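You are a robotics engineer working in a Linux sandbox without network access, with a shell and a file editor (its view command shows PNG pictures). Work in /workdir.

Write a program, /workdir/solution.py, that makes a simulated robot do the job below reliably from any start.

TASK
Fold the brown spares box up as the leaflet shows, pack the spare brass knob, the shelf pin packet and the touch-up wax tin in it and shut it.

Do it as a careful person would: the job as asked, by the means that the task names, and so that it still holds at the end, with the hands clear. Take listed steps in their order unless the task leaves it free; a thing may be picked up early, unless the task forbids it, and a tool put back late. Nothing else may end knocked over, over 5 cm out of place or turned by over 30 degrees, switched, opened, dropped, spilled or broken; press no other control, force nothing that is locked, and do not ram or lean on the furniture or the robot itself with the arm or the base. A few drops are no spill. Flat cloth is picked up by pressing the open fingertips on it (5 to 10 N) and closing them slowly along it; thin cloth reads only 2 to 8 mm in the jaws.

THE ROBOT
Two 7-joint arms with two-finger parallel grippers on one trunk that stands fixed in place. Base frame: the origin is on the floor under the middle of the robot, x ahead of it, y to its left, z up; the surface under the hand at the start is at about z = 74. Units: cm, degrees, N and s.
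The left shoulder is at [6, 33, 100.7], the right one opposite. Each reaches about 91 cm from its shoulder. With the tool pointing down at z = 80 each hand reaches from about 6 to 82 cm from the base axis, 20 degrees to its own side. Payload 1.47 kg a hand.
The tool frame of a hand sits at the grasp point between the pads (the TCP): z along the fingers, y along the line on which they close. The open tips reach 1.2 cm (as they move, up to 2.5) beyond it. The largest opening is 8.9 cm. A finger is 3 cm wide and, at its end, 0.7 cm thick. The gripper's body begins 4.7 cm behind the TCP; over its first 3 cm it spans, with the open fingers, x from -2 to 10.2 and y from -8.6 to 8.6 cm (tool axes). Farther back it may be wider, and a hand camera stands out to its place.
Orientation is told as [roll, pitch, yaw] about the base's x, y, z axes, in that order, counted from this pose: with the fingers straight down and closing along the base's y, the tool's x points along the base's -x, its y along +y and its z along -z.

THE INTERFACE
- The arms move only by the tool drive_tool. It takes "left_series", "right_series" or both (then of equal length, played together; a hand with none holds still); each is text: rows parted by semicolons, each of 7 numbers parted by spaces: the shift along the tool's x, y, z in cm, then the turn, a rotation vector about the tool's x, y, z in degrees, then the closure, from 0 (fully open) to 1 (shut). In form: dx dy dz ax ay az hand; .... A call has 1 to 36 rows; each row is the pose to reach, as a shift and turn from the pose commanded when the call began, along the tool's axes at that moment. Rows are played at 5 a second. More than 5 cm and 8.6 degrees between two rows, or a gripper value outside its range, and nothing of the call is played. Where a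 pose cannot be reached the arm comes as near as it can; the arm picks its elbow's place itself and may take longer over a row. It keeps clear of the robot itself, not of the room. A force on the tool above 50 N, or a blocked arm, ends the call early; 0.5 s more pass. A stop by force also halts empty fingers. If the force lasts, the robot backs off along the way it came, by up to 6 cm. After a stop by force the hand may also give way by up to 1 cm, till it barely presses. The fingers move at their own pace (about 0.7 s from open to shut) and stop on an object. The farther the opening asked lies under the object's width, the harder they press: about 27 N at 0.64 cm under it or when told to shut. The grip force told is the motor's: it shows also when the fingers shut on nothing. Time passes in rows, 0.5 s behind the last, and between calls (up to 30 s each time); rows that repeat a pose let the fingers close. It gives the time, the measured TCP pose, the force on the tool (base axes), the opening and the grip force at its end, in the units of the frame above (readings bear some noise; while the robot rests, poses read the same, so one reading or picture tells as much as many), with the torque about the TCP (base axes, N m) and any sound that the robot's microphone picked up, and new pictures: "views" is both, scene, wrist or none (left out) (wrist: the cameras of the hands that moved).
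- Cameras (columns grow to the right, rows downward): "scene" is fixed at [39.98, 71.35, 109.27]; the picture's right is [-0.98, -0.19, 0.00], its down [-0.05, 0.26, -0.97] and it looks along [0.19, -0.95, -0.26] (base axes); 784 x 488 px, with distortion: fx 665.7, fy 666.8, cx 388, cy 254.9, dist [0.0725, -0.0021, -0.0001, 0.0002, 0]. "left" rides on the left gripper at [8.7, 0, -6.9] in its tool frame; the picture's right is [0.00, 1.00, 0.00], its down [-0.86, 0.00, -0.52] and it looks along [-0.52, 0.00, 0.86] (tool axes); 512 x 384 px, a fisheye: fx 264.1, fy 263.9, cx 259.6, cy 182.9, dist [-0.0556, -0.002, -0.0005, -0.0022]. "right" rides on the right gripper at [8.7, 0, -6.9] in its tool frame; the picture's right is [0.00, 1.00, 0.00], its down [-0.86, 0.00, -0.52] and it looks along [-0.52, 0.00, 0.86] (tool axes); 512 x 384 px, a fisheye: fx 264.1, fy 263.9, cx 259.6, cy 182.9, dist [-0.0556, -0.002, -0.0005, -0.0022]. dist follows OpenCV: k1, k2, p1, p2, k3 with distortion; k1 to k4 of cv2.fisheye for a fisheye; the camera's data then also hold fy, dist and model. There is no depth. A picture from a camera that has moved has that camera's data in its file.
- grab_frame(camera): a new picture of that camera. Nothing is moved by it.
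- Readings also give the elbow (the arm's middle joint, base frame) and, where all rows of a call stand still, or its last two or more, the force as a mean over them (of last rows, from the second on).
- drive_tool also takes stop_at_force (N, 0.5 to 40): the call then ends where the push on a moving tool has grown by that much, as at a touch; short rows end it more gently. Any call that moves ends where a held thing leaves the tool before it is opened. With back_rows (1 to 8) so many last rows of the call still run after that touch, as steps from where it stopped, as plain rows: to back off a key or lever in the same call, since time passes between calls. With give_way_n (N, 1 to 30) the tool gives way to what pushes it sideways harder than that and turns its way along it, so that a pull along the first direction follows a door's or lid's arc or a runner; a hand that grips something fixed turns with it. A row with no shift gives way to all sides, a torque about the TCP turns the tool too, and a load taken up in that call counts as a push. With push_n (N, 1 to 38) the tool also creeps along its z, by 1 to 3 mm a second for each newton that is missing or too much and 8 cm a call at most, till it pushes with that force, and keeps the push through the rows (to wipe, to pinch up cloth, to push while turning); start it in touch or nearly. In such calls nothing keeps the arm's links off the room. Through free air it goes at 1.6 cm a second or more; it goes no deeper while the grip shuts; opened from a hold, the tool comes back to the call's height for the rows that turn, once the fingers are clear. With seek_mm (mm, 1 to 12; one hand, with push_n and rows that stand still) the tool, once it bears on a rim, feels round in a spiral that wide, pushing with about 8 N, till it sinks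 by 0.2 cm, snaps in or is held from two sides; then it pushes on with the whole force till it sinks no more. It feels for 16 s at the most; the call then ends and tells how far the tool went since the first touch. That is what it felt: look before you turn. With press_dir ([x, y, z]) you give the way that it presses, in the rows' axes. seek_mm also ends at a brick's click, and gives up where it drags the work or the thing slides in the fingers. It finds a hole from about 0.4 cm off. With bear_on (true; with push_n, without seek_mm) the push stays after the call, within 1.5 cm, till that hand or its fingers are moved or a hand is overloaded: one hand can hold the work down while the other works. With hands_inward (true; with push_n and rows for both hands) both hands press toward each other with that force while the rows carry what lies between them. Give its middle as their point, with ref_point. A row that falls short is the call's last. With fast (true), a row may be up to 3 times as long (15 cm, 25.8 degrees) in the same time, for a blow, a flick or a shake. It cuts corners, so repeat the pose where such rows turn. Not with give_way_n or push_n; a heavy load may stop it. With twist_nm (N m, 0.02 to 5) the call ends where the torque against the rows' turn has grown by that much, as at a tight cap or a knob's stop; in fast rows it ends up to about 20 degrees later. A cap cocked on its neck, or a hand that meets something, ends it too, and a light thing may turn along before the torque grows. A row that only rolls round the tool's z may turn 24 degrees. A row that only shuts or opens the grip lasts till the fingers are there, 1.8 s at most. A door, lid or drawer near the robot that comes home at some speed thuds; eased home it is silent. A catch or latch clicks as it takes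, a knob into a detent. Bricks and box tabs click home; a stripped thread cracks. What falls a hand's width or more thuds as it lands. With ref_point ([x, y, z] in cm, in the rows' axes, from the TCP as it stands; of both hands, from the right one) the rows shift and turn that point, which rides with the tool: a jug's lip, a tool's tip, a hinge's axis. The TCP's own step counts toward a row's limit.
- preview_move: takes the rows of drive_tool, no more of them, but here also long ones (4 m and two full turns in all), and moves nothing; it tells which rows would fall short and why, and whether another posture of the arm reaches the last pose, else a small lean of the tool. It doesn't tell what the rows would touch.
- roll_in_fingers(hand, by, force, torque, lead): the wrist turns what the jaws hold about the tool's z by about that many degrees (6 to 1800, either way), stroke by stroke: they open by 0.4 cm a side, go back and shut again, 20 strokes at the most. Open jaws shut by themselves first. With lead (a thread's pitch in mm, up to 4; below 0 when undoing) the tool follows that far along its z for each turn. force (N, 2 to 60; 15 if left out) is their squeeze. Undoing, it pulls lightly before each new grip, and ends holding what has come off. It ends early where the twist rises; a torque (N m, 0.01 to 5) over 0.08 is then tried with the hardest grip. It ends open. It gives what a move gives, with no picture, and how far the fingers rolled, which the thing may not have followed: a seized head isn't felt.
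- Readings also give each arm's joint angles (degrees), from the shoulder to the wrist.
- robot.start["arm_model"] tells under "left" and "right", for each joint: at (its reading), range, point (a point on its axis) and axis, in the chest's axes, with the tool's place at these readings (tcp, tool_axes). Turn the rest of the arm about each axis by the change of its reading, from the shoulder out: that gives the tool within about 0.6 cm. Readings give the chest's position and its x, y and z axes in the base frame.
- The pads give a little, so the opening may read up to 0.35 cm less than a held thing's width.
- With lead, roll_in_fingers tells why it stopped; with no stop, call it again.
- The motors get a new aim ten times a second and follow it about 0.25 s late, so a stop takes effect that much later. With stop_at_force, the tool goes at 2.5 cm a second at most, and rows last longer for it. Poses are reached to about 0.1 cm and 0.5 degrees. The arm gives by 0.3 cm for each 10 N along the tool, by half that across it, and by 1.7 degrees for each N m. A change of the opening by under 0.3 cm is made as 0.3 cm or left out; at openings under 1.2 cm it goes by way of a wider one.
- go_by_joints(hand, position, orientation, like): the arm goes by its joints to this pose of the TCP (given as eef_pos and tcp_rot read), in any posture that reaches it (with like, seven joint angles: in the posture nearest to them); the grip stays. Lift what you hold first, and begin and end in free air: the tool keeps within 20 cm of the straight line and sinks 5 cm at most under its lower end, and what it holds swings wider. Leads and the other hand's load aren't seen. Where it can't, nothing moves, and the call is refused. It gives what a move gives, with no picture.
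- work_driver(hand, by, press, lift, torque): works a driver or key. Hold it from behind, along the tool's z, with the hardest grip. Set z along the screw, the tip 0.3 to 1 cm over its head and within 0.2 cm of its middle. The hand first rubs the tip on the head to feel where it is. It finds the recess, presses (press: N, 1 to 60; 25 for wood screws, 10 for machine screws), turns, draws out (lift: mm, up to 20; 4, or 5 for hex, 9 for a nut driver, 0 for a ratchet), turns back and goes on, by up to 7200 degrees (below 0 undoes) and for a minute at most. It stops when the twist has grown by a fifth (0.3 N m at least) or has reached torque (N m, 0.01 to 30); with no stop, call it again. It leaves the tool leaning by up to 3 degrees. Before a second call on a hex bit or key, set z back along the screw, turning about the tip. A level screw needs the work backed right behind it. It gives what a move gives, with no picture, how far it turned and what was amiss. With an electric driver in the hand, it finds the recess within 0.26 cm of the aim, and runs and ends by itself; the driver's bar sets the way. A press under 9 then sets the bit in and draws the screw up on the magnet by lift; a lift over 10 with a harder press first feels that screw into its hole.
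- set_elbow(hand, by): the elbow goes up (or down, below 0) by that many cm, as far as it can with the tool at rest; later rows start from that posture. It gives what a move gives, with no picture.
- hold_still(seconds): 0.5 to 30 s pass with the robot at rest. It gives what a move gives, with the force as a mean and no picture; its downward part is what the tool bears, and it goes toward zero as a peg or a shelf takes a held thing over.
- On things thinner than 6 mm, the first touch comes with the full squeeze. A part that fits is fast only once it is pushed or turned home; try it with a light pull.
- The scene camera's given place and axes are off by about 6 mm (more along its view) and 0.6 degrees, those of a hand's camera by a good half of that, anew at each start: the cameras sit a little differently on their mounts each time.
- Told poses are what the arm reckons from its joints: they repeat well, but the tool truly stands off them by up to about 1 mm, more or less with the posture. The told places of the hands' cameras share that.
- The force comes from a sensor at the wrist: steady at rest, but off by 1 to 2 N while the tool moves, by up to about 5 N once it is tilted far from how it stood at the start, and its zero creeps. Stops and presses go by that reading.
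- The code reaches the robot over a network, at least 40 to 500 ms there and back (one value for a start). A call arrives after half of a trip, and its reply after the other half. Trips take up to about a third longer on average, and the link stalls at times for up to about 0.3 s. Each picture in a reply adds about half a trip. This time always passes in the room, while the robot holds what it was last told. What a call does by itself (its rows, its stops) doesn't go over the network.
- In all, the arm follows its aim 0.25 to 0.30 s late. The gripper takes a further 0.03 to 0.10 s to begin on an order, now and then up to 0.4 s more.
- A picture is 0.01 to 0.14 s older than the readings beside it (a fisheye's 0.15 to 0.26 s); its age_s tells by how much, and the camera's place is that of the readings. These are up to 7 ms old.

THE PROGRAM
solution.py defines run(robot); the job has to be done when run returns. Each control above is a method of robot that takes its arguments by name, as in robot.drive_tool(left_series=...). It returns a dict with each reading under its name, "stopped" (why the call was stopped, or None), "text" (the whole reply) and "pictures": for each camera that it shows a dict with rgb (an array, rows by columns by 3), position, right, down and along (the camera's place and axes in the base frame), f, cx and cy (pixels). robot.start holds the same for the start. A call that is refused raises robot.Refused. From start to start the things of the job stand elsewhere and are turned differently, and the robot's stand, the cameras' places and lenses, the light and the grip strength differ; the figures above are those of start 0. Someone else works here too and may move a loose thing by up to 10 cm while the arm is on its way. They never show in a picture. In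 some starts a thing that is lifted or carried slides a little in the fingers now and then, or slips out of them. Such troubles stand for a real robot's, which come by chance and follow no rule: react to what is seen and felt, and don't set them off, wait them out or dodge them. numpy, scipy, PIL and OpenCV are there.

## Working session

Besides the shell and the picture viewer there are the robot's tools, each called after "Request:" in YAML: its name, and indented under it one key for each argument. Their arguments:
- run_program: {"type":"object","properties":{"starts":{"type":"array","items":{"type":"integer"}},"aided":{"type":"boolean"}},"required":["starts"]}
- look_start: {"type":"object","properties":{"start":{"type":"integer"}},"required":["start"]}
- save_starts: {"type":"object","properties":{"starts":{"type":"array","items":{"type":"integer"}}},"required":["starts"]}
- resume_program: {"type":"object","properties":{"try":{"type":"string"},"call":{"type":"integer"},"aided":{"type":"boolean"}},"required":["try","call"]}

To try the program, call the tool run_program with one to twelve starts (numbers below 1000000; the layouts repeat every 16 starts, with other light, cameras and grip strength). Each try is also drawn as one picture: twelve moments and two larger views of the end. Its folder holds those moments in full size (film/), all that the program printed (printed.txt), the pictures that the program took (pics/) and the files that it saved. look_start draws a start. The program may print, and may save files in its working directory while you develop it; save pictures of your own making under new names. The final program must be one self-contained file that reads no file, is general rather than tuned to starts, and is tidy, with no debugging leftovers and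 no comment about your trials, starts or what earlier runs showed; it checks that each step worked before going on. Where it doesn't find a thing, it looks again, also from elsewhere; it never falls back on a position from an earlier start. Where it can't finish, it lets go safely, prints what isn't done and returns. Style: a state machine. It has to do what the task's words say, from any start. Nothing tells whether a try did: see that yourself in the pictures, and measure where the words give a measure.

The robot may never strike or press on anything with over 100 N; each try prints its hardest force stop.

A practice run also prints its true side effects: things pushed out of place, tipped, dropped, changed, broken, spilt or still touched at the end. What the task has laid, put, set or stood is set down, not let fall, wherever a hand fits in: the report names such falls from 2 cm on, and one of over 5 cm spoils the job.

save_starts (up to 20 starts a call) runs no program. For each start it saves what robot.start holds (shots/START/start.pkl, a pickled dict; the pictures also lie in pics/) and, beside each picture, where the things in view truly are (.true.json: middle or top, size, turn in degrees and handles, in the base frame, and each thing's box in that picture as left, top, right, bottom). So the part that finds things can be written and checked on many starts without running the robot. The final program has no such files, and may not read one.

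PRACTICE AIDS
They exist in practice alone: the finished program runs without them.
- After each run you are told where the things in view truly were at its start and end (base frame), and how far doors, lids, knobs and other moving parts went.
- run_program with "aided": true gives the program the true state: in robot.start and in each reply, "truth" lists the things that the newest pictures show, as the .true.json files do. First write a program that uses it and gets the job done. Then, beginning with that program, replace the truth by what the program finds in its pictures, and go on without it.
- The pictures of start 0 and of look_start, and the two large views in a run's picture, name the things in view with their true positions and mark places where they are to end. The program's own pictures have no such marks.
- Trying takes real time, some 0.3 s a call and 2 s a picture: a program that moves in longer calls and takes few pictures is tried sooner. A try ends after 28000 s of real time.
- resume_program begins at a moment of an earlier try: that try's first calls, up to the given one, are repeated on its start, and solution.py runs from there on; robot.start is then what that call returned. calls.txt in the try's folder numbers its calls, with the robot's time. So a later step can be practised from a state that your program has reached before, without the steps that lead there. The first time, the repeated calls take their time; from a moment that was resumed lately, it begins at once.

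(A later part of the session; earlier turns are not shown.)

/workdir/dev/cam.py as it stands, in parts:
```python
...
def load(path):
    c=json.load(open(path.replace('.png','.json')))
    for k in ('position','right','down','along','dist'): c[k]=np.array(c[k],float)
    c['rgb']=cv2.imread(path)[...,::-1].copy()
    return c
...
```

```bash
cd /workdir; for r in 013 021 025 028 030; do echo "=== $r"; awk '/^def run/,0' runs/${r}_start8/solution.py; done; cat dev/cam.py dev/kin.py dev/top.py
```

```text
=== 013
def run(robot):
    b = Bot(robot); b.frame([48.3,-14.8], 169)
    O = {'left': ori(0, rx=25), 'right': ori(0, rx=-25)}; S={'left':1,'right':-1}
    zc=0.53*sind(25)
    off={h:np.zeros(3) for h in HANDS}
    P=lambda h,x,z: b.pose(np.array([S[h]*(x+1.5),0,z+zc])+off[h],O[h],0)
    both=lambda x,z,**k: b.go(left=P('left',x,z),right=P('right',x,z),**k)
    b.go(left=P('left',14,12),right=P('right',14,12))
    both(13.6,1); both(13.6,-0.08,step=0.4)
    st=lambda: ' '.join(f2(b.tip(h)-[S[h]*1.5,0,zc])+f1(b.F(h)) for h in HANDS)
    def fb(H,z,zg=0.8):
        f=(b.F('left')[0]-b.F('right')[0])/2
        for h in HANDS:
            t=b.tip(h)
            off[h][0]-=S[h]*np.clip((H-f)/18,-0.6,0.6)
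            off[h][1]-=0.7*t[1]
            off[h][2]+=zg*(z-(t[2]-zc))
            if t[2]-zc<0.05 and b.F(h)[2]>3: off[h][2]+=(b.F(h)[2]-3)/30
    print(st())
    for i in range(4):
        both(12.97-0.3,0,step=0.3); print(st()); fb(26,-0.03)
    for th in (4,8,13,18,24,32,40,50,60):
        H=np.interp(th,[0,24,40,60],[26,26,20,13]); z=4.82*sind(th)
        both(8.15+4.82*cosd(th)-0.3,z,step=0.25); print(th,st(),look(b,'RS','LS') if th in (8,18,32,60) else ''); fb(H,z)
        if b.F('left')[0]<2: return
    off={h:np.zeros(3) for h in HANDS}
    both(13.5,3.2,step=0.4); print(st(),look(b,'RS','LS','box'))
    both(13.3,1,step=0.6)
    for x,z in ((11,2),(9.5,3),(8.3,3.6),(7.5,3.8),(6.5,3.8)):
        both(x,z,step=0.4); print(st(),look(b,'RS','LS') if x<9 else '')
    for x in (7.3,7.8,8.3,8.8,10):
        both(x,3.8,step=0.3); print(st())
    print(look(b))
=== 021
def run(robot):
    b = Bot(robot); print(look(b, fr=True))
    b.go(left=shift(b,'left',[1,0,12]),right=shift(b,'right',[-1,0,12]),free=True)
    L=ori(90,20); R=ori(-90,-20)
    b.go(right=b.pose([-6,16,18],ori(0,-25)),left=b.pose([6,-14,18],ori(0,0)),free=True)
    joints(b,'left',b.pose([4,-16,18],L),-50); joints(b,'right',b.pose([-10,18,18],ori(-30,-25)),-140)
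    holdat(b,'right',[0,10],ori(-30,-25),25)
    fold_side(b,'left',1,L,-3); fold_side(b,'left',-1,L,-3); print(look(b),b.last['left_joint angles'])
    fold_ear(b,'left',1,-1,L,115); fold_ear(b,'left',-1,-1,L,115); print(look(b))
    b.go(left=b.pose([0,-12,12],L,0),free=True); rise(b,'right')
    b.go(right=b.pose([0,16,14],R,OPEN),free=True)
    holdat(b,'left',[0,-10],ori(30,25),25); print(look(b,fr=True))
    fold_ear(b,'right',1,1,R,153); fold_ear(b,'right',-1,1,R,153); print(look(b))
    rise(b,'left'); b.go(left=b.pose([0,-20,12],ori(0),0),free=True)
    holdat(b,'right',[0,2.5],ori(0,-22),25); print(look(b,fr=True))
    lift_front(b); roll_front(b)
=== 025
def run(robot):
    b = Bot(robot); print(look(b, fr=True)); L=ori(90,20); R=ori(-90,-20)
    fold_ear(b,'left',1,-1,L,148); fold_ear(b,'left',-1,-1,L,148)
    b.go(left=b.pose([0,-12,12],L,0),free=True); rise(b,'right')
    b.go(right=b.pose([0,16,14],R,OPEN),free=True)
    holdat(b,'left',[0,-10],ori(60,25),25); print(look(b,fr=True))
    fold_ear(b,'right',1,1,R,153); fold_ear(b,'right',-1,1,R,153); print(look(b))
    rise(b,'left'); b.go(left=b.pose([0,-20,12],ori(90),0),free=True)
    holdat(b,'right',[0,2.5],ori(0,-22),25); print(look(b,fr=True))
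    lift_front(b); hold_ears(b); print(look(b, fr=True)); roll_front(b)
=== 028
def run(robot):
    b = Bot(robot); print(look(b, fr=True)); h='left'; f=fing(ori(0),[0,1,0])
    st = lambda *a: print(*a, f1(b.F(h)), f2(b.tip(h, f)), b.last['left_finger_gap'], b.last['left_gripper_force'], look(b, *FR[:4], cams=('scene', 'right')), b.extra())
    def P(beta, r, lean, gap=None):
        y, z = chain(90, beta, r, 68); R = ori(0, lean)
        if beta < 145: y -= 0.2
        else: z -= 0.15
        return b.pose([0, y, z - 0.15], R, min(6.5, y + 7.35) if gap is None else gap, f)
    st('start')
    for beta, r, lean, gap in ((105,3.9,12,6.0),(120,3.75,8,None),(135,3.6,4,None),(148,3.45,0,None),(160,3.3,0,None),(170,3.15,0,None),(180,3.0,0,None),(186,2.9,0,None)):
        b.go(left=P(beta,r,lean,gap),step=0.3,astep=3); st(beta)
=== 030
def run(robot):
    b = Bot(robot); print(look(b, fr=True)); h='left'; R=ori(0)
    st = lambda *a: print(*a, f1(b.F(h)), f2(b.tip(h)), look(b, *FR[:4], cams=('scene', 'right')), b.extra())
    b.go(right=b.pose([0,6,12],ori(90,-25),OPEN),free=True)
    b.go(left=b.pose([0,-6.7,7],R,0),free=True); b.go(left=b.pose([0,-6.7,5.6],R,0),free=True); st('start')
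    for F in (5,10,20,30):
        push(b,h,[0,0,-1],F,rows=8); print(b.extra()); st(F)
    rise(b,'left'); print(look(b,cams=('scene','left','right')))
import json, numpy as np, cv2
def load(path):
    c=json.load(open(path.replace('.png','.json')))
    for k in ('position','right','down','along','dist'): c[k]=np.array(c[k],float)
    c['rgb']=cv2.imread(path)[...,::-1].copy()
    return c
def project(c,P):
    P=np.asarray(P,float); d=P-c['position']
    x,y,z=d@c['right'],d@c['down'],d@c['along']
    k=c['dist']
    if c['model']=='fisheye':
        r=np.hypot(x,y); t=np.arctan2(r,z); t2=t*t
        s=t*(1+t2*(k[0]+t2*(k[1]+t2*(k[2]+t2*k[3]))))/np.maximum(r,1e-9)
        u,v=x*s,y*s
    else:
        x=x/z;y=y/z;r2=x*x+y*y; s=1+r2*(k[0]+r2*(k[1]+r2*k[4]))
        u=x*s+2*k[2]*x*y+k[3]*(r2+2*x*x); v=y*s+k[2]*(r2+2*y*y)+2*k[3]*x*y
    return np.stack([c['cx']+c['f']*u,c['cy']+c['fy']*v],-1)
def ray(c,uv):
    uv=np.asarray(uv,float); u=(uv[...,0]-c['cx'])/c['f']; v=(uv[...,1]-c['cy'])/c['fy']; k=c['dist']
    if c['model']=='fisheye':
        r=np.hypot(u,v); t=r.copy()
        for _ in range(10):
            t2=t*t; t=r/(1+t2*(k[0]+t2*(k[1]+t2*(k[2]+t2*k[3]))))
        s=np.sin(t)/np.maximum(r,1e-9); x,y,z=u*s,v*s,np.cos(t)
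    else:
        x,y=u.copy(),v.copy()
        for _ in range(10):
            r2=x*x+y*y; s=1+r2*(k[0]+r2*(k[1]+r2*k[4])); x=u/s;y=v/s
        z=np.ones_like(x)
    d=x[...,None]*c['right']+y[...,None]*c['down']+z[...,None]*c['along']
    return d/np.linalg.norm(d,axis=-1,keepdims=True)
def rect(c,o,ex,ey,xr,yr,res):
    xs=np.arange(xr[0],xr[1],1/res); ys=np.arange(yr[0],yr[1],1/res)
    P=np.asarray(o)+xs[None,:,None]*np.asarray(ex)+ys[:,None,None]*np.asarray(ey)
    uv=project(c,P).astype(np.float32)
    return cv2.remap(c['rgb'],uv[...,0],uv[...,1],cv2.INTER_CUBIC)
import numpy as np, pickle
from scipy.spatial.transform import Rotation as Rot
from scipy.optimize import least_squares
exec(open('/workdir/dev/base2.py').read())
S=pickle.load(open('/workdir/shots/8/start.pkl','rb'))
def fk(h,q,pts=False):
    m=S['arm_model'][h]; R=np.eye(3); t=np.zeros(3); P=[]
    for a,p,ax,x in zip(m['at'],m['point'],m['axis'],q):
        p=np.array(p); P.append(R@p+t)
        r=Rot.from_rotvec(np.array(ax)/np.linalg.norm(ax)*np.radians(x-a)).as_matrix()
        t=R@(p-r@p)+t; R=R@r
    c=np.array([0,0,100.7])
    out=(R@np.array(m['tcp'])+t+c, R@np.array(m['tool_axes']).T)
    return out+(np.array(P)+c,) if pts else out
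def ik(h,p,R,like,w=0.002):
    m=S['arm_model'][h]; lo,hi=np.array(m['range']).T
    def f(q):
        a,B=fk(h,q); return np.r_[a-p,Rot.from_matrix(B@R.T).as_rotvec(degrees=True)*0.3,w*(q-like)]
    r=least_squares(f,np.clip(like,lo+1,hi-1),bounds=(lo,hi))
    return r.x,np.linalg.norm(r.fun[:6])
if __name__=='__main__':
    b=Bot.__new__(Bot)
    for c in ([48,-15],[61,-15]):
      b.frame(c,180)
      for h,tip,O,j7 in (('left',[12,-4,1],ori(-90),130),('left',[-13,-4,1],ori(-90),130),('left',[-13,-11,1],ori(90),-50),('left',[14,0,0],ori(0,25),-140),('left',[0,-18,0],ori(0,25),-140),
                  ('right',[-14,0,0],ori(0,-25),-140),('right',[0,10,0],ori(0,-25),-140),('right',[-13,11,1],ori(90),100),('right',[13,11,1],ori(90),100),('right',[-13,11,1],ori(-90),-70)):
        p,R,_=b.pose(tip,O); q,e=ik(h,p,R,np.array([0,40,30,90,0,60,j7.real],float))
        print(c,h,tip,np.round(split(R,h)),np.round(q),round(e,2),np.round(fk(h,q,1)[2][3]))
import sys,json,numpy as np,cv2
sys.path.insert(0,'dev'); from cam import *
tiles=[]
for s in range(16):
    res=3; xs=np.arange(110,20,-1/res); ys=np.arange(60,-70,-1/res)
    P=np.stack([xs[:,None]+0*ys,ys[None]+0*xs[:,None],74+0*xs[:,None]*ys],-1)
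    best=np.full(P.shape[:2],-9.); img=np.zeros(P.shape,np.uint8)
    for n in ('left','right'):
        c=load(f'shots/{s}/pics/000_{n}.png'); uv=project(c,P).astype(np.float32)
        im=cv2.remap(c['rgb'],uv[...,0],uv[...,1],cv2.INTER_LINEAR)
        ok=im.sum(-1)>60; sc=np.where(ok,-np.abs(P[...,1]-c['position'][1])/100,-5)
        m=sc>best; img[m]=im[m]; best[m]=sc[m]
    for x in range(30,110,10): cv2.line(img,(0,int((110-x)*res)),(8 if x%50 else 20,int((110-x)*res)),(255,255,0),1)
    for y in range(-60,60,10): cv2.line(img,(int((60-y)*res),0),(int((60-y)*res),8 if y else 20),(255,255,0),1)
    cv2.putText(img,str(s),(22,22),0,0.7,(0,255,0),2); tiles.append(img)
    T={}
    for n in ('left','right','scene'):
        for t in json.load(open(f'shots/{s}/pics/000_{n}.true.json'))['things']: T[t['name']]=t
    if 'spares dish' not in T: print(s,'no dish',[(k,v['centre'],v['yaw']) for k,v in T.items() if not k.startswith('brown')]); continue
    d=T['spares dish']; b=T['brown spares box']; a=np.radians(d['yaw']); u=np.array([np.cos(a),np.sin(a)]); v=np.array([-u[1],u[0]])
    C=np.array([np.array(d['centre'][:2])+i*5.5*u+j*12.5*v for i in(-1,1) for j in (-1,1)])
    print(s,b['centre'][:2],b['yaw']%360,'dish',d['centre'][:2],d['yaw'],'ymin %.1f at x %.1f'%(C[:,1].min(),C[C[:,1].argmin(),0]),[k for k in T if not k.startswith(('brown','spare','shelf','touch'))])
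cv2.imwrite('v/top.png',np.vstack([np.hstack(tiles[i:i+4]) for i in range(0,16,4)])[...,::-1])
```

View /workdir/v/top.png

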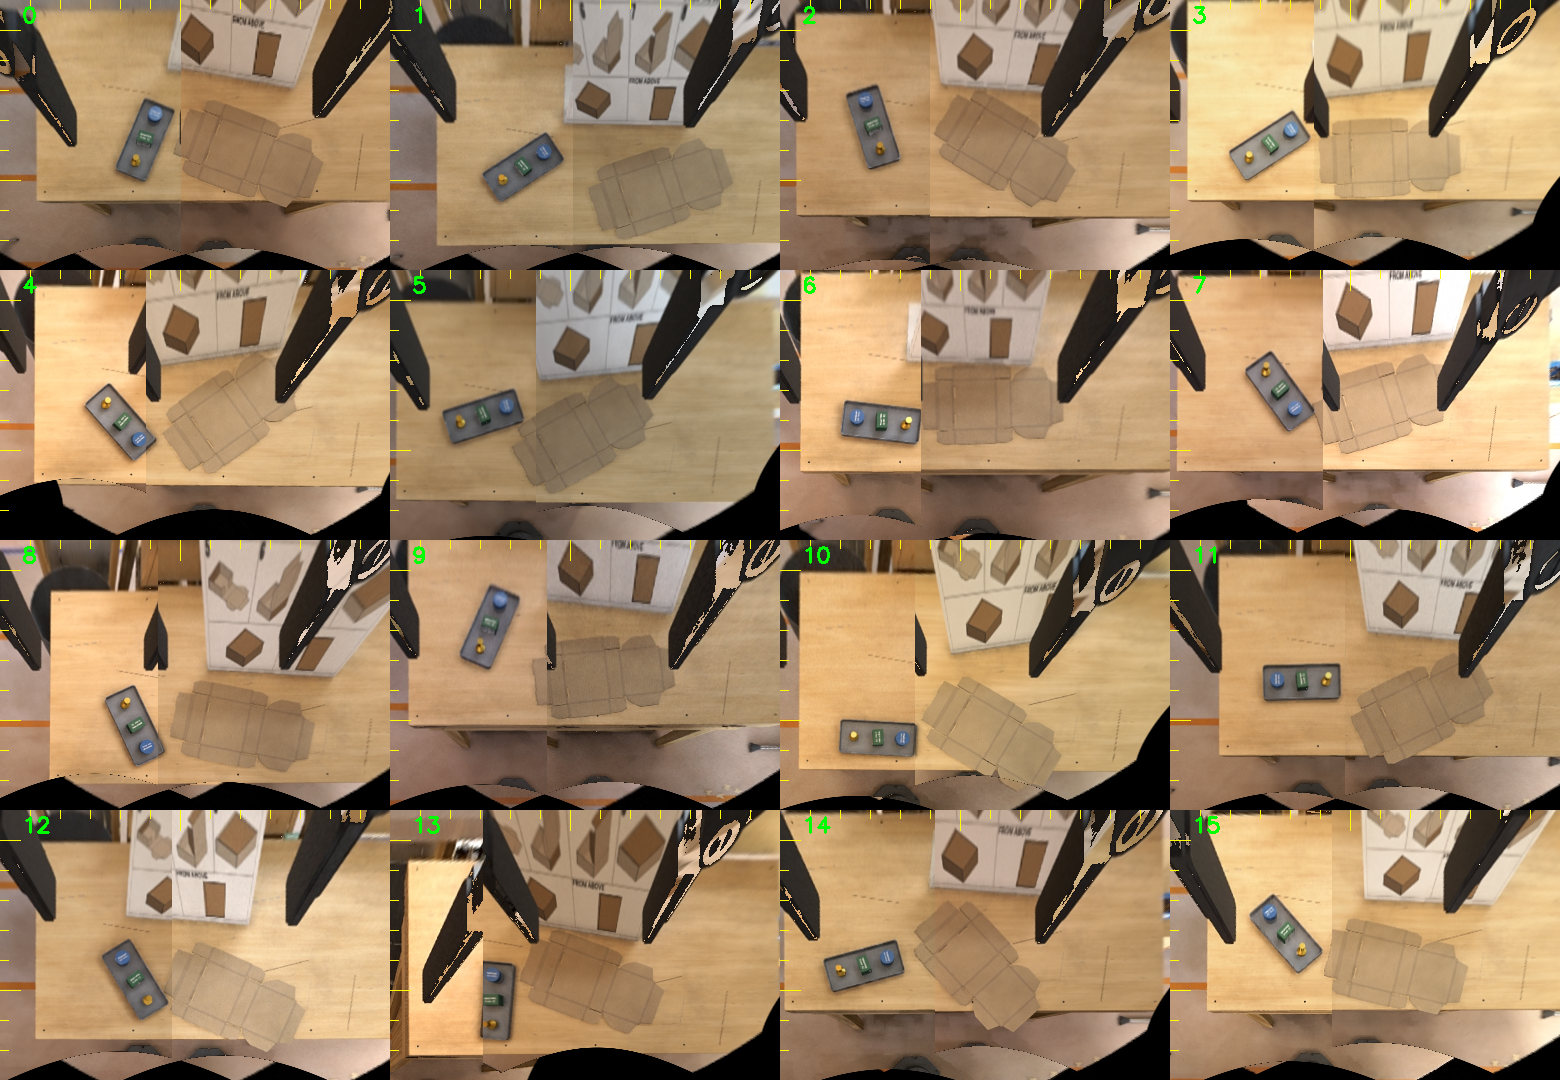

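View /workdir/start0/pics/000_scene.png

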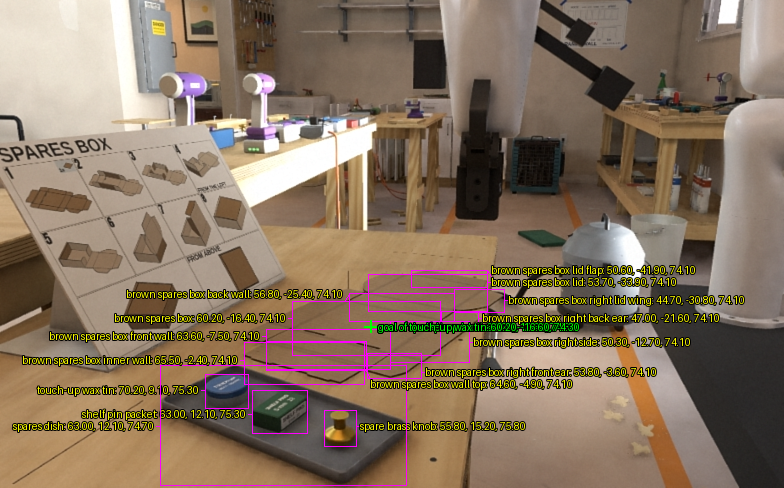

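```bash
cd /workdir; ls runs/030_start8 runs/030_start8/pics | tail -30; ls runs/034_start8/pics | tail -5; cat runs/030_start8/calls.txt | tail -5; for r in 021 025 026 032 034 035 036; do echo $r; grep -o 'box=.*' runs/${r}_start8/printed.txt | uniq | head -12; done
```

```text
236_right.json
236_right.png
237_scene.json
237_scene.png
241_scene.json
241_scene.png
242_right.json
242_right.png
244_scene.json
244_scene.png
245_right.json
245_right.png
247_scene.json
247_scene.png
248_right.json
248_right.png
250_scene.json
250_scene.png
251_right.json
251_right.png
253_scene.json
253_scene.png
254_right.json
254_right.png
256_scene.json
256_scene.png
257_left.json
257_left.png
258_right.json
258_right.png
334_scene.png
335_left.json
335_left.png
336_right.json
336_right.png
212 272.1 s grab_frame
213 273.3 s drive_tool
214 273.4 s grab_frame
215 273.5 s grab_frame
216 273.6 s grab_frame
021
box=[48.3, -14.6, 74.2] 169.0 0
box=[48.3, -14.6, 74.1] 168.0 0
box=[48.4, -14.6, 74.1] 168.0 0
box=[48.3, -14.6, 74.1] 168.0 0
box=[48.3, -14.6, 74.1] 169.0 0
box=[48.3, -14.6, 74.1] 169.0 0 [11.0, 48.3, 36.1, 86.3, -12.1, 43.2, -57.5]
box=[48.3, -14.6, 74.1] 169.0 0
box=[48.3, -14.5, 74.2] 169.0 0
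box=[48.1, -14.7, 74.2] 169.0 0
box=[47.9, -14.4, 74.1] 169.0 0
box=[47.9, -14.5, 74.1] 169.0 0
box=[47.9, -14.4, 74.1] 169.0 0
025
box=[48.3, -14.6, 74.1] 169.0 0
box=[48.3, -14.6, 74.2] 168.0 0
box=[48.3, -14.6, 74.1] 169.0 0
box=[48.3, -14.6, 74.2] 169.0 0
box=[48.1, -14.7, 74.2] 168.0 0
box=[47.9, -14.4, 74.1] 168.0 0
box=[47.9, -14.5, 74.1] 168.0 0
box=[47.7, -14.6, 74.1] 168.0 0
box=[47.7, -14.5, 74.1] 169.0 0
box=[47.7, -14.6, 74.1] 169.0 0
box=[47.8, -15.0, 74.1] 169.0 0
box=[47.8, -14.9, 74.1] 169.0 0
026
box=[47.9, -14.5, 74.1] 168.0 0
box=[47.7, -14.6, 74.1] 168.0 0
box=[47.7, -14.6, 74.4] 168.0 2
box=[47.7, -14.6, 74.1] 168.0 0
032
box=[47.4, -14.2, 74.2] 168.0 0
box=[47.5, -14.2, 74.1] 167.0 0
box=[47.5, -14.2, 74.1] 168.0 0
box=[47.6, -14.0, 74.1] 168.0 0
box=[47.6, -14.1, 74.1] 168.0 0
034
box=[47.6, -14.1, 74.1] 167.0 0
box=[47.6, -14.2, 74.1] 167.0 0
035
box=[47.6, -14.2, 74.1] 167.0 0
box=[47.5, -14.2, 74.1] 167.0 0
box=[47.6, -14.2, 74.2] 167.0 0
box=[47.5, -14.1, 74.2] 167.0 0
box=[47.5, -14.0, 74.1] 167.0 0
box=[47.6, -13.7, 74.1] 168.0 0
box=[47.9, -12.8, 74.2] 169.0 0
box=[47.9, -12.8, 74.1] 169.0 0
box=[48.0, -12.9, 74.1] 168.0 0
box=[48.6, -12.9, 74.1] 168.0 0
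036
box=[48.6, -12.9, 74.1] 168.0 0
box=[48.6, -13.0, 74.1] 168.0 0
box=[48.5, -12.8, 74.2] 168.0 0
box=[48.7, -13.0, 74.1] 168.0 0
box=[48.7, -13.1, 74.1] 168.0 0
box=[48.8, -12.8, 74.1] 168.0 0
box=[51.7, -9.9, 74.1] 168.0 0
```

```bash
cd /workdir; python3 -c "
import cv2,numpy as np
fs=['runs/030_start8/pics/257_left.png','runs/030_start8/pics/258_right.png','runs/034_start8/pics/335_left.png','runs/034_start8/pics/336_right.png']
a=[cv2.imread(f) for f in fs]
cv2.imwrite('v/a.png',cv2.resize(np.vstack([np.hstack(a[:2]),np.hstack(a[2:])]),None,fx=1.4,fy=1.4,interpolation=cv2.INTER_CUBIC))
"; cat runs/034_start8/pics/336_right.json; ls runs/034_start8; python3 -c "
import json
for t in json.load(open('/workdir/shots/8/pics/000_right.true.json'))['things']: print(t)"
```

```text
{"position": [52.94, -29.69, 104.92], "right": [-0.2171, -0.937, 0.2736], "down": [-0.8025, 0.3308, 0.4965], "along": [-0.5557, -0.1118, -0.8238], "f": 264.1, "cx": 259.6, "cy": 182.9, "fy": 263.9, "dist": [-0.0556, -0.002, -0.0005, -0.0022], "model": "fisheye", "age_s": 0.209}calls.txt
film
film.png
pics
printed.txt
solution.py
{'name': 'brown spares box', 'centre': [48.3, -14.8, 74.1], 'size': [16.3, 14.3, 0.3], 'yaw': 169.0, 'tilt': 0, 'foot_top_z': [74.0, 74.3], 'box': [193, 70, 315, 194]}
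{'name': 'spare brass knob', 'centre': [55.2, 18.6, 75.8], 'size': [3.1, 2.9, 2.8], 'yaw': 115.0, 'tilt': 0, 'foot_top_z': [74.4, 77.2], 'box': [429, 174, 446, 192]}
{'name': 'brown spares box inside', 'top': [48.2, -14.9, 74.3], 'size': [13.6, 10.6], 'yaw': 169.0}
{'name': 'shelf pin packet', 'centre': [48.1, 15.3, 75.3], 'size': [5.0, 3.4, 1.8], 'yaw': 121.0, 'tilt': 0, 'foot_top_z': [74.4, 76.2], 'box': [417, 126, 449, 163]}
{'name': 'touch-up wax tin', 'centre': [41.1, 12.0, 75.3], 'size': [4.5, 4.5, 1.9], 'yaw': 115.0, 'tilt': 0, 'foot_top_z': [74.4, 76.3], 'box': [411, 83, 443, 121]}
{'name': 'brown spares box right side', 'centre': [37.9, -12.7, 74.1], 'moves': 'turns', 'axis': [0.2, 0.98, 0.0], 'pivot': [40.3, -13.1, 74.1], 'now': -0.0, 'shut_open': [90.0, 0.0], 'box': [206, 38, 323, 91]}
{'name': 'brown spares box front wall', 'centre': [50.2, -5.4, 74.1], 'moves': 'turns', 'axis': [0.98, -0.2, 0.0], 'pivot': [49.7, -7.7, 74.1], 'now': -0.0, 'shut_open': [90.0, 0.0], 'box': [283, 90, 350, 199]}
{'name': 'spares dish', 'centre': [48.1, 15.3, 74.7], 'size': [11.0, 25.0, 1.4], 'yaw': 115.0, 'tilt': 0, 'foot_top_z': [74.0, 75.4], 'box': [385, 51, 459, 212]}
{'name': 'brown spares box back wall', 'centre': [46.4, -24.1, 74.1], 'moves': 'turns', 'axis': [-0.98, 0.2, 0.0], 'pivot': [46.8, -21.8, 74.1], 'now': -0.0, 'shut_open': [90.0, 0.0], 'box': [164, 65, 207, 178]}
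{'name': 'brown spares box right front ear', 'centre': [39.9, -3.1, 74.1], 'handles': [[40.7, -1.0, 74.1]], 'moves': 'turns', 'axis': [0.98, -0.2, 0.0], 'pivot': [39.2, -6.0, 74.1], 'now': -0.0, 'shut_open': [90.0, 0.0], 'box': [309, 59, 360, 100]}
{'name': 'brown spares box right back ear', 'centre': [36.0, -22.0, 74.1], 'handles': [[36.0, -24.1, 74.1]], 'moves': 'turns', 'axis': [-0.98, 0.2, 0.0], 'pivot': [36.5, -19.3, 74.1], 'now': 0.0, 'shut_open': [90.0, 0.0], 'box': [168, 34, 214, 73]}
{'name': 'brown spares box wall top', 'centre': [50.7, -2.7, 74.1], 'moves': 'turns', 'axis': [0.98, -0.2, 0.0], 'pivot': [50.6, -3.0, 74.1], 'now': -0.0, 'shut_open': [90.0, 0.0], 'box': [313, 100, 353, 198]}
{'name': 'brown spares box left side', 'centre': [58.6, -16.8, 74.1], 'moves': 'turns', 'axis': [-0.2, -0.98, 0.0], 'pivot': [56.3, -16.4, 74.1], 'now': -0.0, 'shut_open': [90.0, 0.0], 'box': [193, 179, 283, 217]}
{'name': 'brown spares box inner wall', 'centre': [51.2, 0.0, 74.1], 'handles': [[51.5, 1.5, 74.1]], 'moves': 'turns', 'axis': [0.98, -0.2, 0.0], 'pivot': [50.8, -2.4, 74.1], 'now': 0.0, 'shut_open': [90.0, 0.0], 'box': [316, 102, 379, 201]}
{'name': 'brown spares box left front ear', 'centre': [60.5, -7.3, 74.1], 'handles': [[60.0, -4.9, 74.1]], 'moves': 'turns', 'axis': [0.98, -0.2, 0.0], 'pivot': [60.0, -10.2, 74.1], 'now': -0.0, 'shut_open': [90.0, 0.0], 'box': [276, 194, 318, 220]}
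{'name': 'brown spares box left back ear', 'centre': [56.7, -26.2, 74.1], 'handles': [[55.4, -28.0, 74.1]], 'moves': 'turns', 'axis': [-0.98, 0.2, 0.0], 'pivot': [57.3, -23.5, 74.1], 'now': 0.0, 'shut_open': [90.0, 0.0], 'box': [162, 173, 196, 202]}
```

View /workdir/v/a.png

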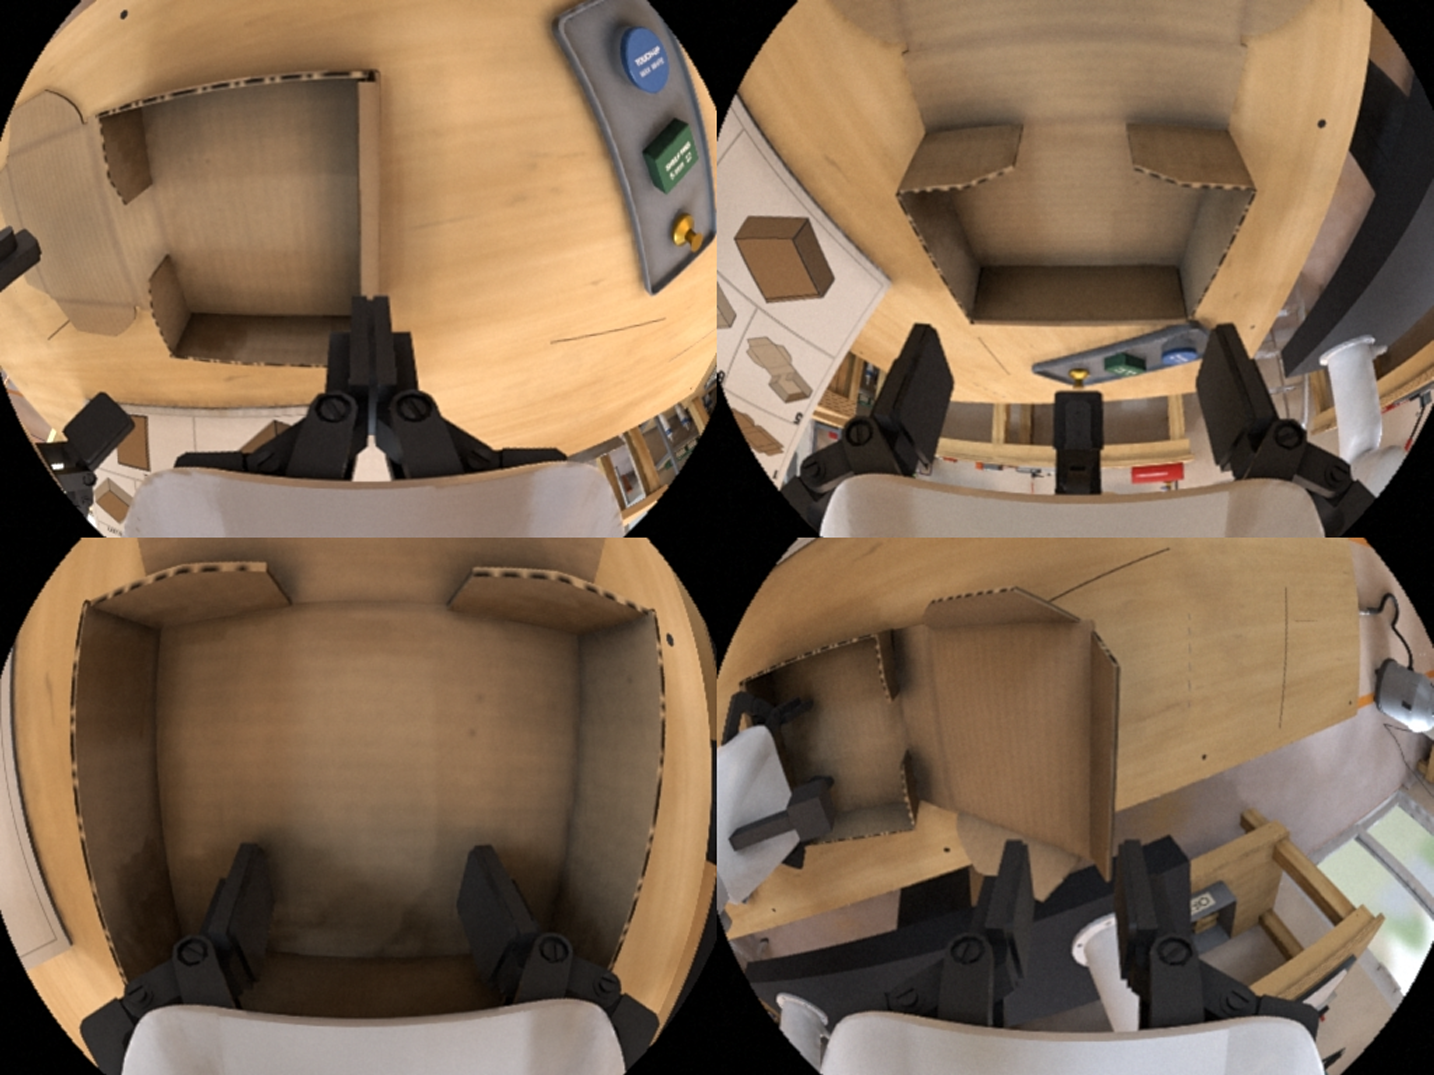

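```bash
cd /workdir; cat runs/013_start8/printed.txt; head -14 runs/021_start8/printed.txt; python3 - <<'E'
import pickle
S=pickle.load(open('shots/8/start.pkl','rb'))
print(S['text'][:1500]); print(S['arm_model']['left'])
E
```

```text
(13.67 -0.03 -0.03)(1.0 -1.2 3.0) (-13.58 0.02 -0.05)(-0.1 -0.6 0.1)
(12.89 0.04 -0.02)(3.4 0.0 1.1) (-12.89 0.09 0.02)(-2.5 -0.7 -0.3)
(12.91 0.10 -0.03)(10.4 -1.0 3.7) (-12.89 0.31 0.20)(-10.3 -0.5 -0.9)
(12.90 0.14 -0.02)(19.1 -3.6 7.0) (-12.85 0.22 0.32)(-19.0 -0.2 -0.6)
(12.91 0.13 -0.01)(22.3 -2.3 6.0) (-12.86 0.21 0.21)(-23.0 0.1 0.5)
4 (13.01 0.06 0.05)(23.7 -0.5 0.1) (-12.76 0.08 0.38)(-24.3 -0.1 0.2) 
8 (12.90 0.07 0.68)(24.9 -0.3 1.1) (-12.71 -0.01 0.76)(-24.6 0.6 0.7) LS=9 RS=8
13 (12.79 0.04 1.16)(26.2 -0.9 2.8) (-12.63 -0.01 1.16)(-26.1 0.1 1.3) 
18 (12.65 0.05 1.69)(26.2 -1.6 5.2) (-12.49 0.00 1.59)(-25.3 -0.6 3.5) LS=19 RS=21
24 (12.39 0.06 2.21)(26.7 -1.9 8.8) (-12.26 -0.00 2.19)(-23.0 0.5 6.5) 
32 (11.85 0.06 2.99)(26.7 -4.5 16.3) (-11.95 -0.02 2.71)(-22.6 1.3 9.9) LS=34 RS=39
40 (11.19 0.04 3.63)(24.2 -4.8 23.2) (-11.53 -0.04 3.23)(-20.3 2.1 12.6) 
50 (9.62 0.12 4.48)(12.1 -2.7 28.5) (-10.92 -0.04 3.77)(-16.9 3.6 15.7) 
60 (8.08 0.11 4.69)(2.8 1.6 29.1) (-10.03 -0.06 4.28)(-13.1 5.3 20.6) LS=65 RS=92
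(13.52 -0.04 3.18)(-0.3 -0.2 -0.1) (-13.49 0.05 3.15)(0.3 -1.0 -0.7) LS=31 RS=42 box=([48.3, -14.6, 74.2], 169.0, 0)
(11.09 -0.02 2.06)(1.7 0.3 0.6) (-11.08 0.09 2.09)(-1.8 -0.6 0.1) 
(9.63 -0.01 2.96)(3.1 -0.4 -0.4) (-9.64 0.03 3.05)(-2.8 -0.7 -0.7) 
(8.46 -0.04 3.54)(3.8 -0.2 -0.3) (-8.42 0.03 3.74)(-3.2 -0.6 0.9) LS=87 RS=91
(7.65 -0.03 3.73)(3.9 -0.2 -0.4) (-7.64 0.07 3.88)(-3.5 -0.7 -1.0) LS=110 RS=90
(6.65 -0.04 3.76)(3.6 -0.3 -0.3) (-6.63 0.09 3.84)(-3.3 -0.4 0.4) LS=135 RS=88
(7.31 -0.12 3.80)(1.1 -0.3 -0.6) (-7.29 -0.02 3.83)(-0.6 -1.3 1.6)
(7.84 -0.09 3.82)(1.1 0.2 -0.1) (-7.82 0.06 3.82)(-0.4 -1.0 0.9)
(8.32 0.00 3.74)(0.8 -0.0 -0.4) (-8.34 0.03 3.83)(-0.6 -0.5 0.8)
(8.83 -0.07 3.77)(0.7 -0.1 0.0) (-8.81 0.07 3.75)(-0.6 -0.6 -0.2)
(10.01 -0.09 3.77)(-0.2 -0.1 -0.2) (-10.06 0.07 3.83)(-0.3 -0.5 -0.6)
BW=0 FW=0 LBE=-1 LFE=0 LLW=1 LS=81 RBE=0 RFE=0 RS=54 WT=0 box=([49.3, -14.9, 74.2], 168.0, 0)
BW=0 FW=0 LBE=0 LFE=0 LLW=0 LS=31 RBE=0 RFE=0 RS=42 WT=0 box=[48.3, -14.6, 74.2] 169.0 0
joints left [-27.8, 10.4, 59.8, 117.9, 12.5, 50.5, -77.5] None
joints right [-47.6, 5.9, 35.7, 118.1, 25.3, 60.0, -164.4] None
hold right (2.6 -0.7 9.3) (8.1 2.1 25.3) (2.2 -0.1 26.3)
side 1 (3.8 -0.4 0.4) LS=31 RS=127 box=[48.3, -14.6, 74.1] 168.0 0
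(2.9 -1.4 9.0) (5.18 -2.97 2.88) LBE=0 LS=31 RBE=-13 RFE=-13 RS=143 box=[48.4, -14.6, 74.1] 168.0 0
side -1 (-4.0 -0.4 0.6) LS=126 RS=81 box=[48.3, -14.6, 74.1] 168.0 0
(-3.4 -0.2 9.0) (-5.67 -2.99 2.81) LBE=-12 LFE=-12 LS=142 RBE=0 RFE=0 RS=81 box=[48.3, -14.6, 74.1] 169.0 0
BW=0 FW=0 L=0 LBE=0 LFE=0 LLW=0 LS=81 RBE=0 RLW=0 RS=81 WT=0 box=[48.3, -14.6, 74.1] 169.0 0 [11.0, 48.3, 36.1, 86.3, -12.1, 43.2, -57.5]
RFE (-0.6 -0.6 0.4) 4.58 0.3 RFE=114 RS=81 box=[48.3, -14.6, 74.1] 169.0 0
RFE RFE=66 RS=82 box=[48.3, -14.6, 74.1] 169.0 0
LFE (0.4 -0.6 0.1) 4.76 0.1 LFE=110 LS=81 box=[48.3, -14.6, 74.1] 169.0 0
LFE LFE=64 LS=81 box=[48.3, -14.5, 74.2] 169.0 0
BW=0 FW=-1 IW=0 L=1 LBE=0 LFE=64 LLW=0 LS=81 RBE=0 RFE=66 WT=0 box=[48.3, -14.5, 74.2] 169.0 0
clock: 0.0
left_eef_pos: [46.81, 28.63, 100.07]
left_tcp_rot: [0.0, 0.0, 0.0]
left_ft_force: [0.0, 0.0, 0.0]
left_torque: [0.0, 0.0, 0.0]
left_finger_gap: 8.89
left_gripper_force: 0.1
left_joint angles: [76.7, -28.8, -59.9, 123.4, -25.8, 73.7, -152.1]
left_elbow: [7.69, 45.49, 127.59]
right_eef_pos: [44.27, -13.38, 101.36]
right_tcp_rot: [0.0, 0.0, 0.1]
right_ft_force: [0.0, 0.0, 0.0]
right_torque: [0.0, 0.0, 0.0]
right_finger_gap: 8.89
right_gripper_force: 0.1
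right_joint angles: [58.3, -10.4, -28.9, 119.0, -5.3, 70.2, -148.5]
right_elbow: [7.69, -35.01, 130.31]
chest position: [-0.01, 0.0, 100.69]
chest axes: [[1.0, -0.0002, 0.0], [0.0002, 1.0, 0.0], [0.0, 0.0, 1.0]]
{'at': [76.7, -28.8, -59.87, 123.39, -25.76, 73.69, -152.08], 'range': [[-175.0, 175.0], [-116.0, 118.0], [-175.0, 175.0], [-3.0, 181.0], [-175.0, 175.0], [-95.0, 178.0], [-175.0, 175.0]], 'point': [[6.0, 33.0, 0.0], [6.0, 33.0, 0.0], [2.75, 46.74, 25.67], [7.7, 45.54, 26.94], [40.06, 32.2, 24.04], [40.06, 32.2, 24.04], [46.78, 28.64, 14.35]], 'axis': [[0.0, 0.0, -1.0], [0.9732, 0.2301, 0.0], [0.1109, -0.4689, -0.8763], [0.3142, 0.853, -0.4167], [-0.8482, 0.4494, 0.2804], [0.4683, 0.8836, 0.0005], [-0.0007, -0.0002, 1.0]], 'slides': [False, False, False, False, False, False, False], 'tcp': [46.79, 28.65, -0.63], 'tool_axes': [[-1.0, 0.0, -0.0007], [0.0, 1.0, 0.0002], [0.0007, 0.0002, -1.0]]}
```

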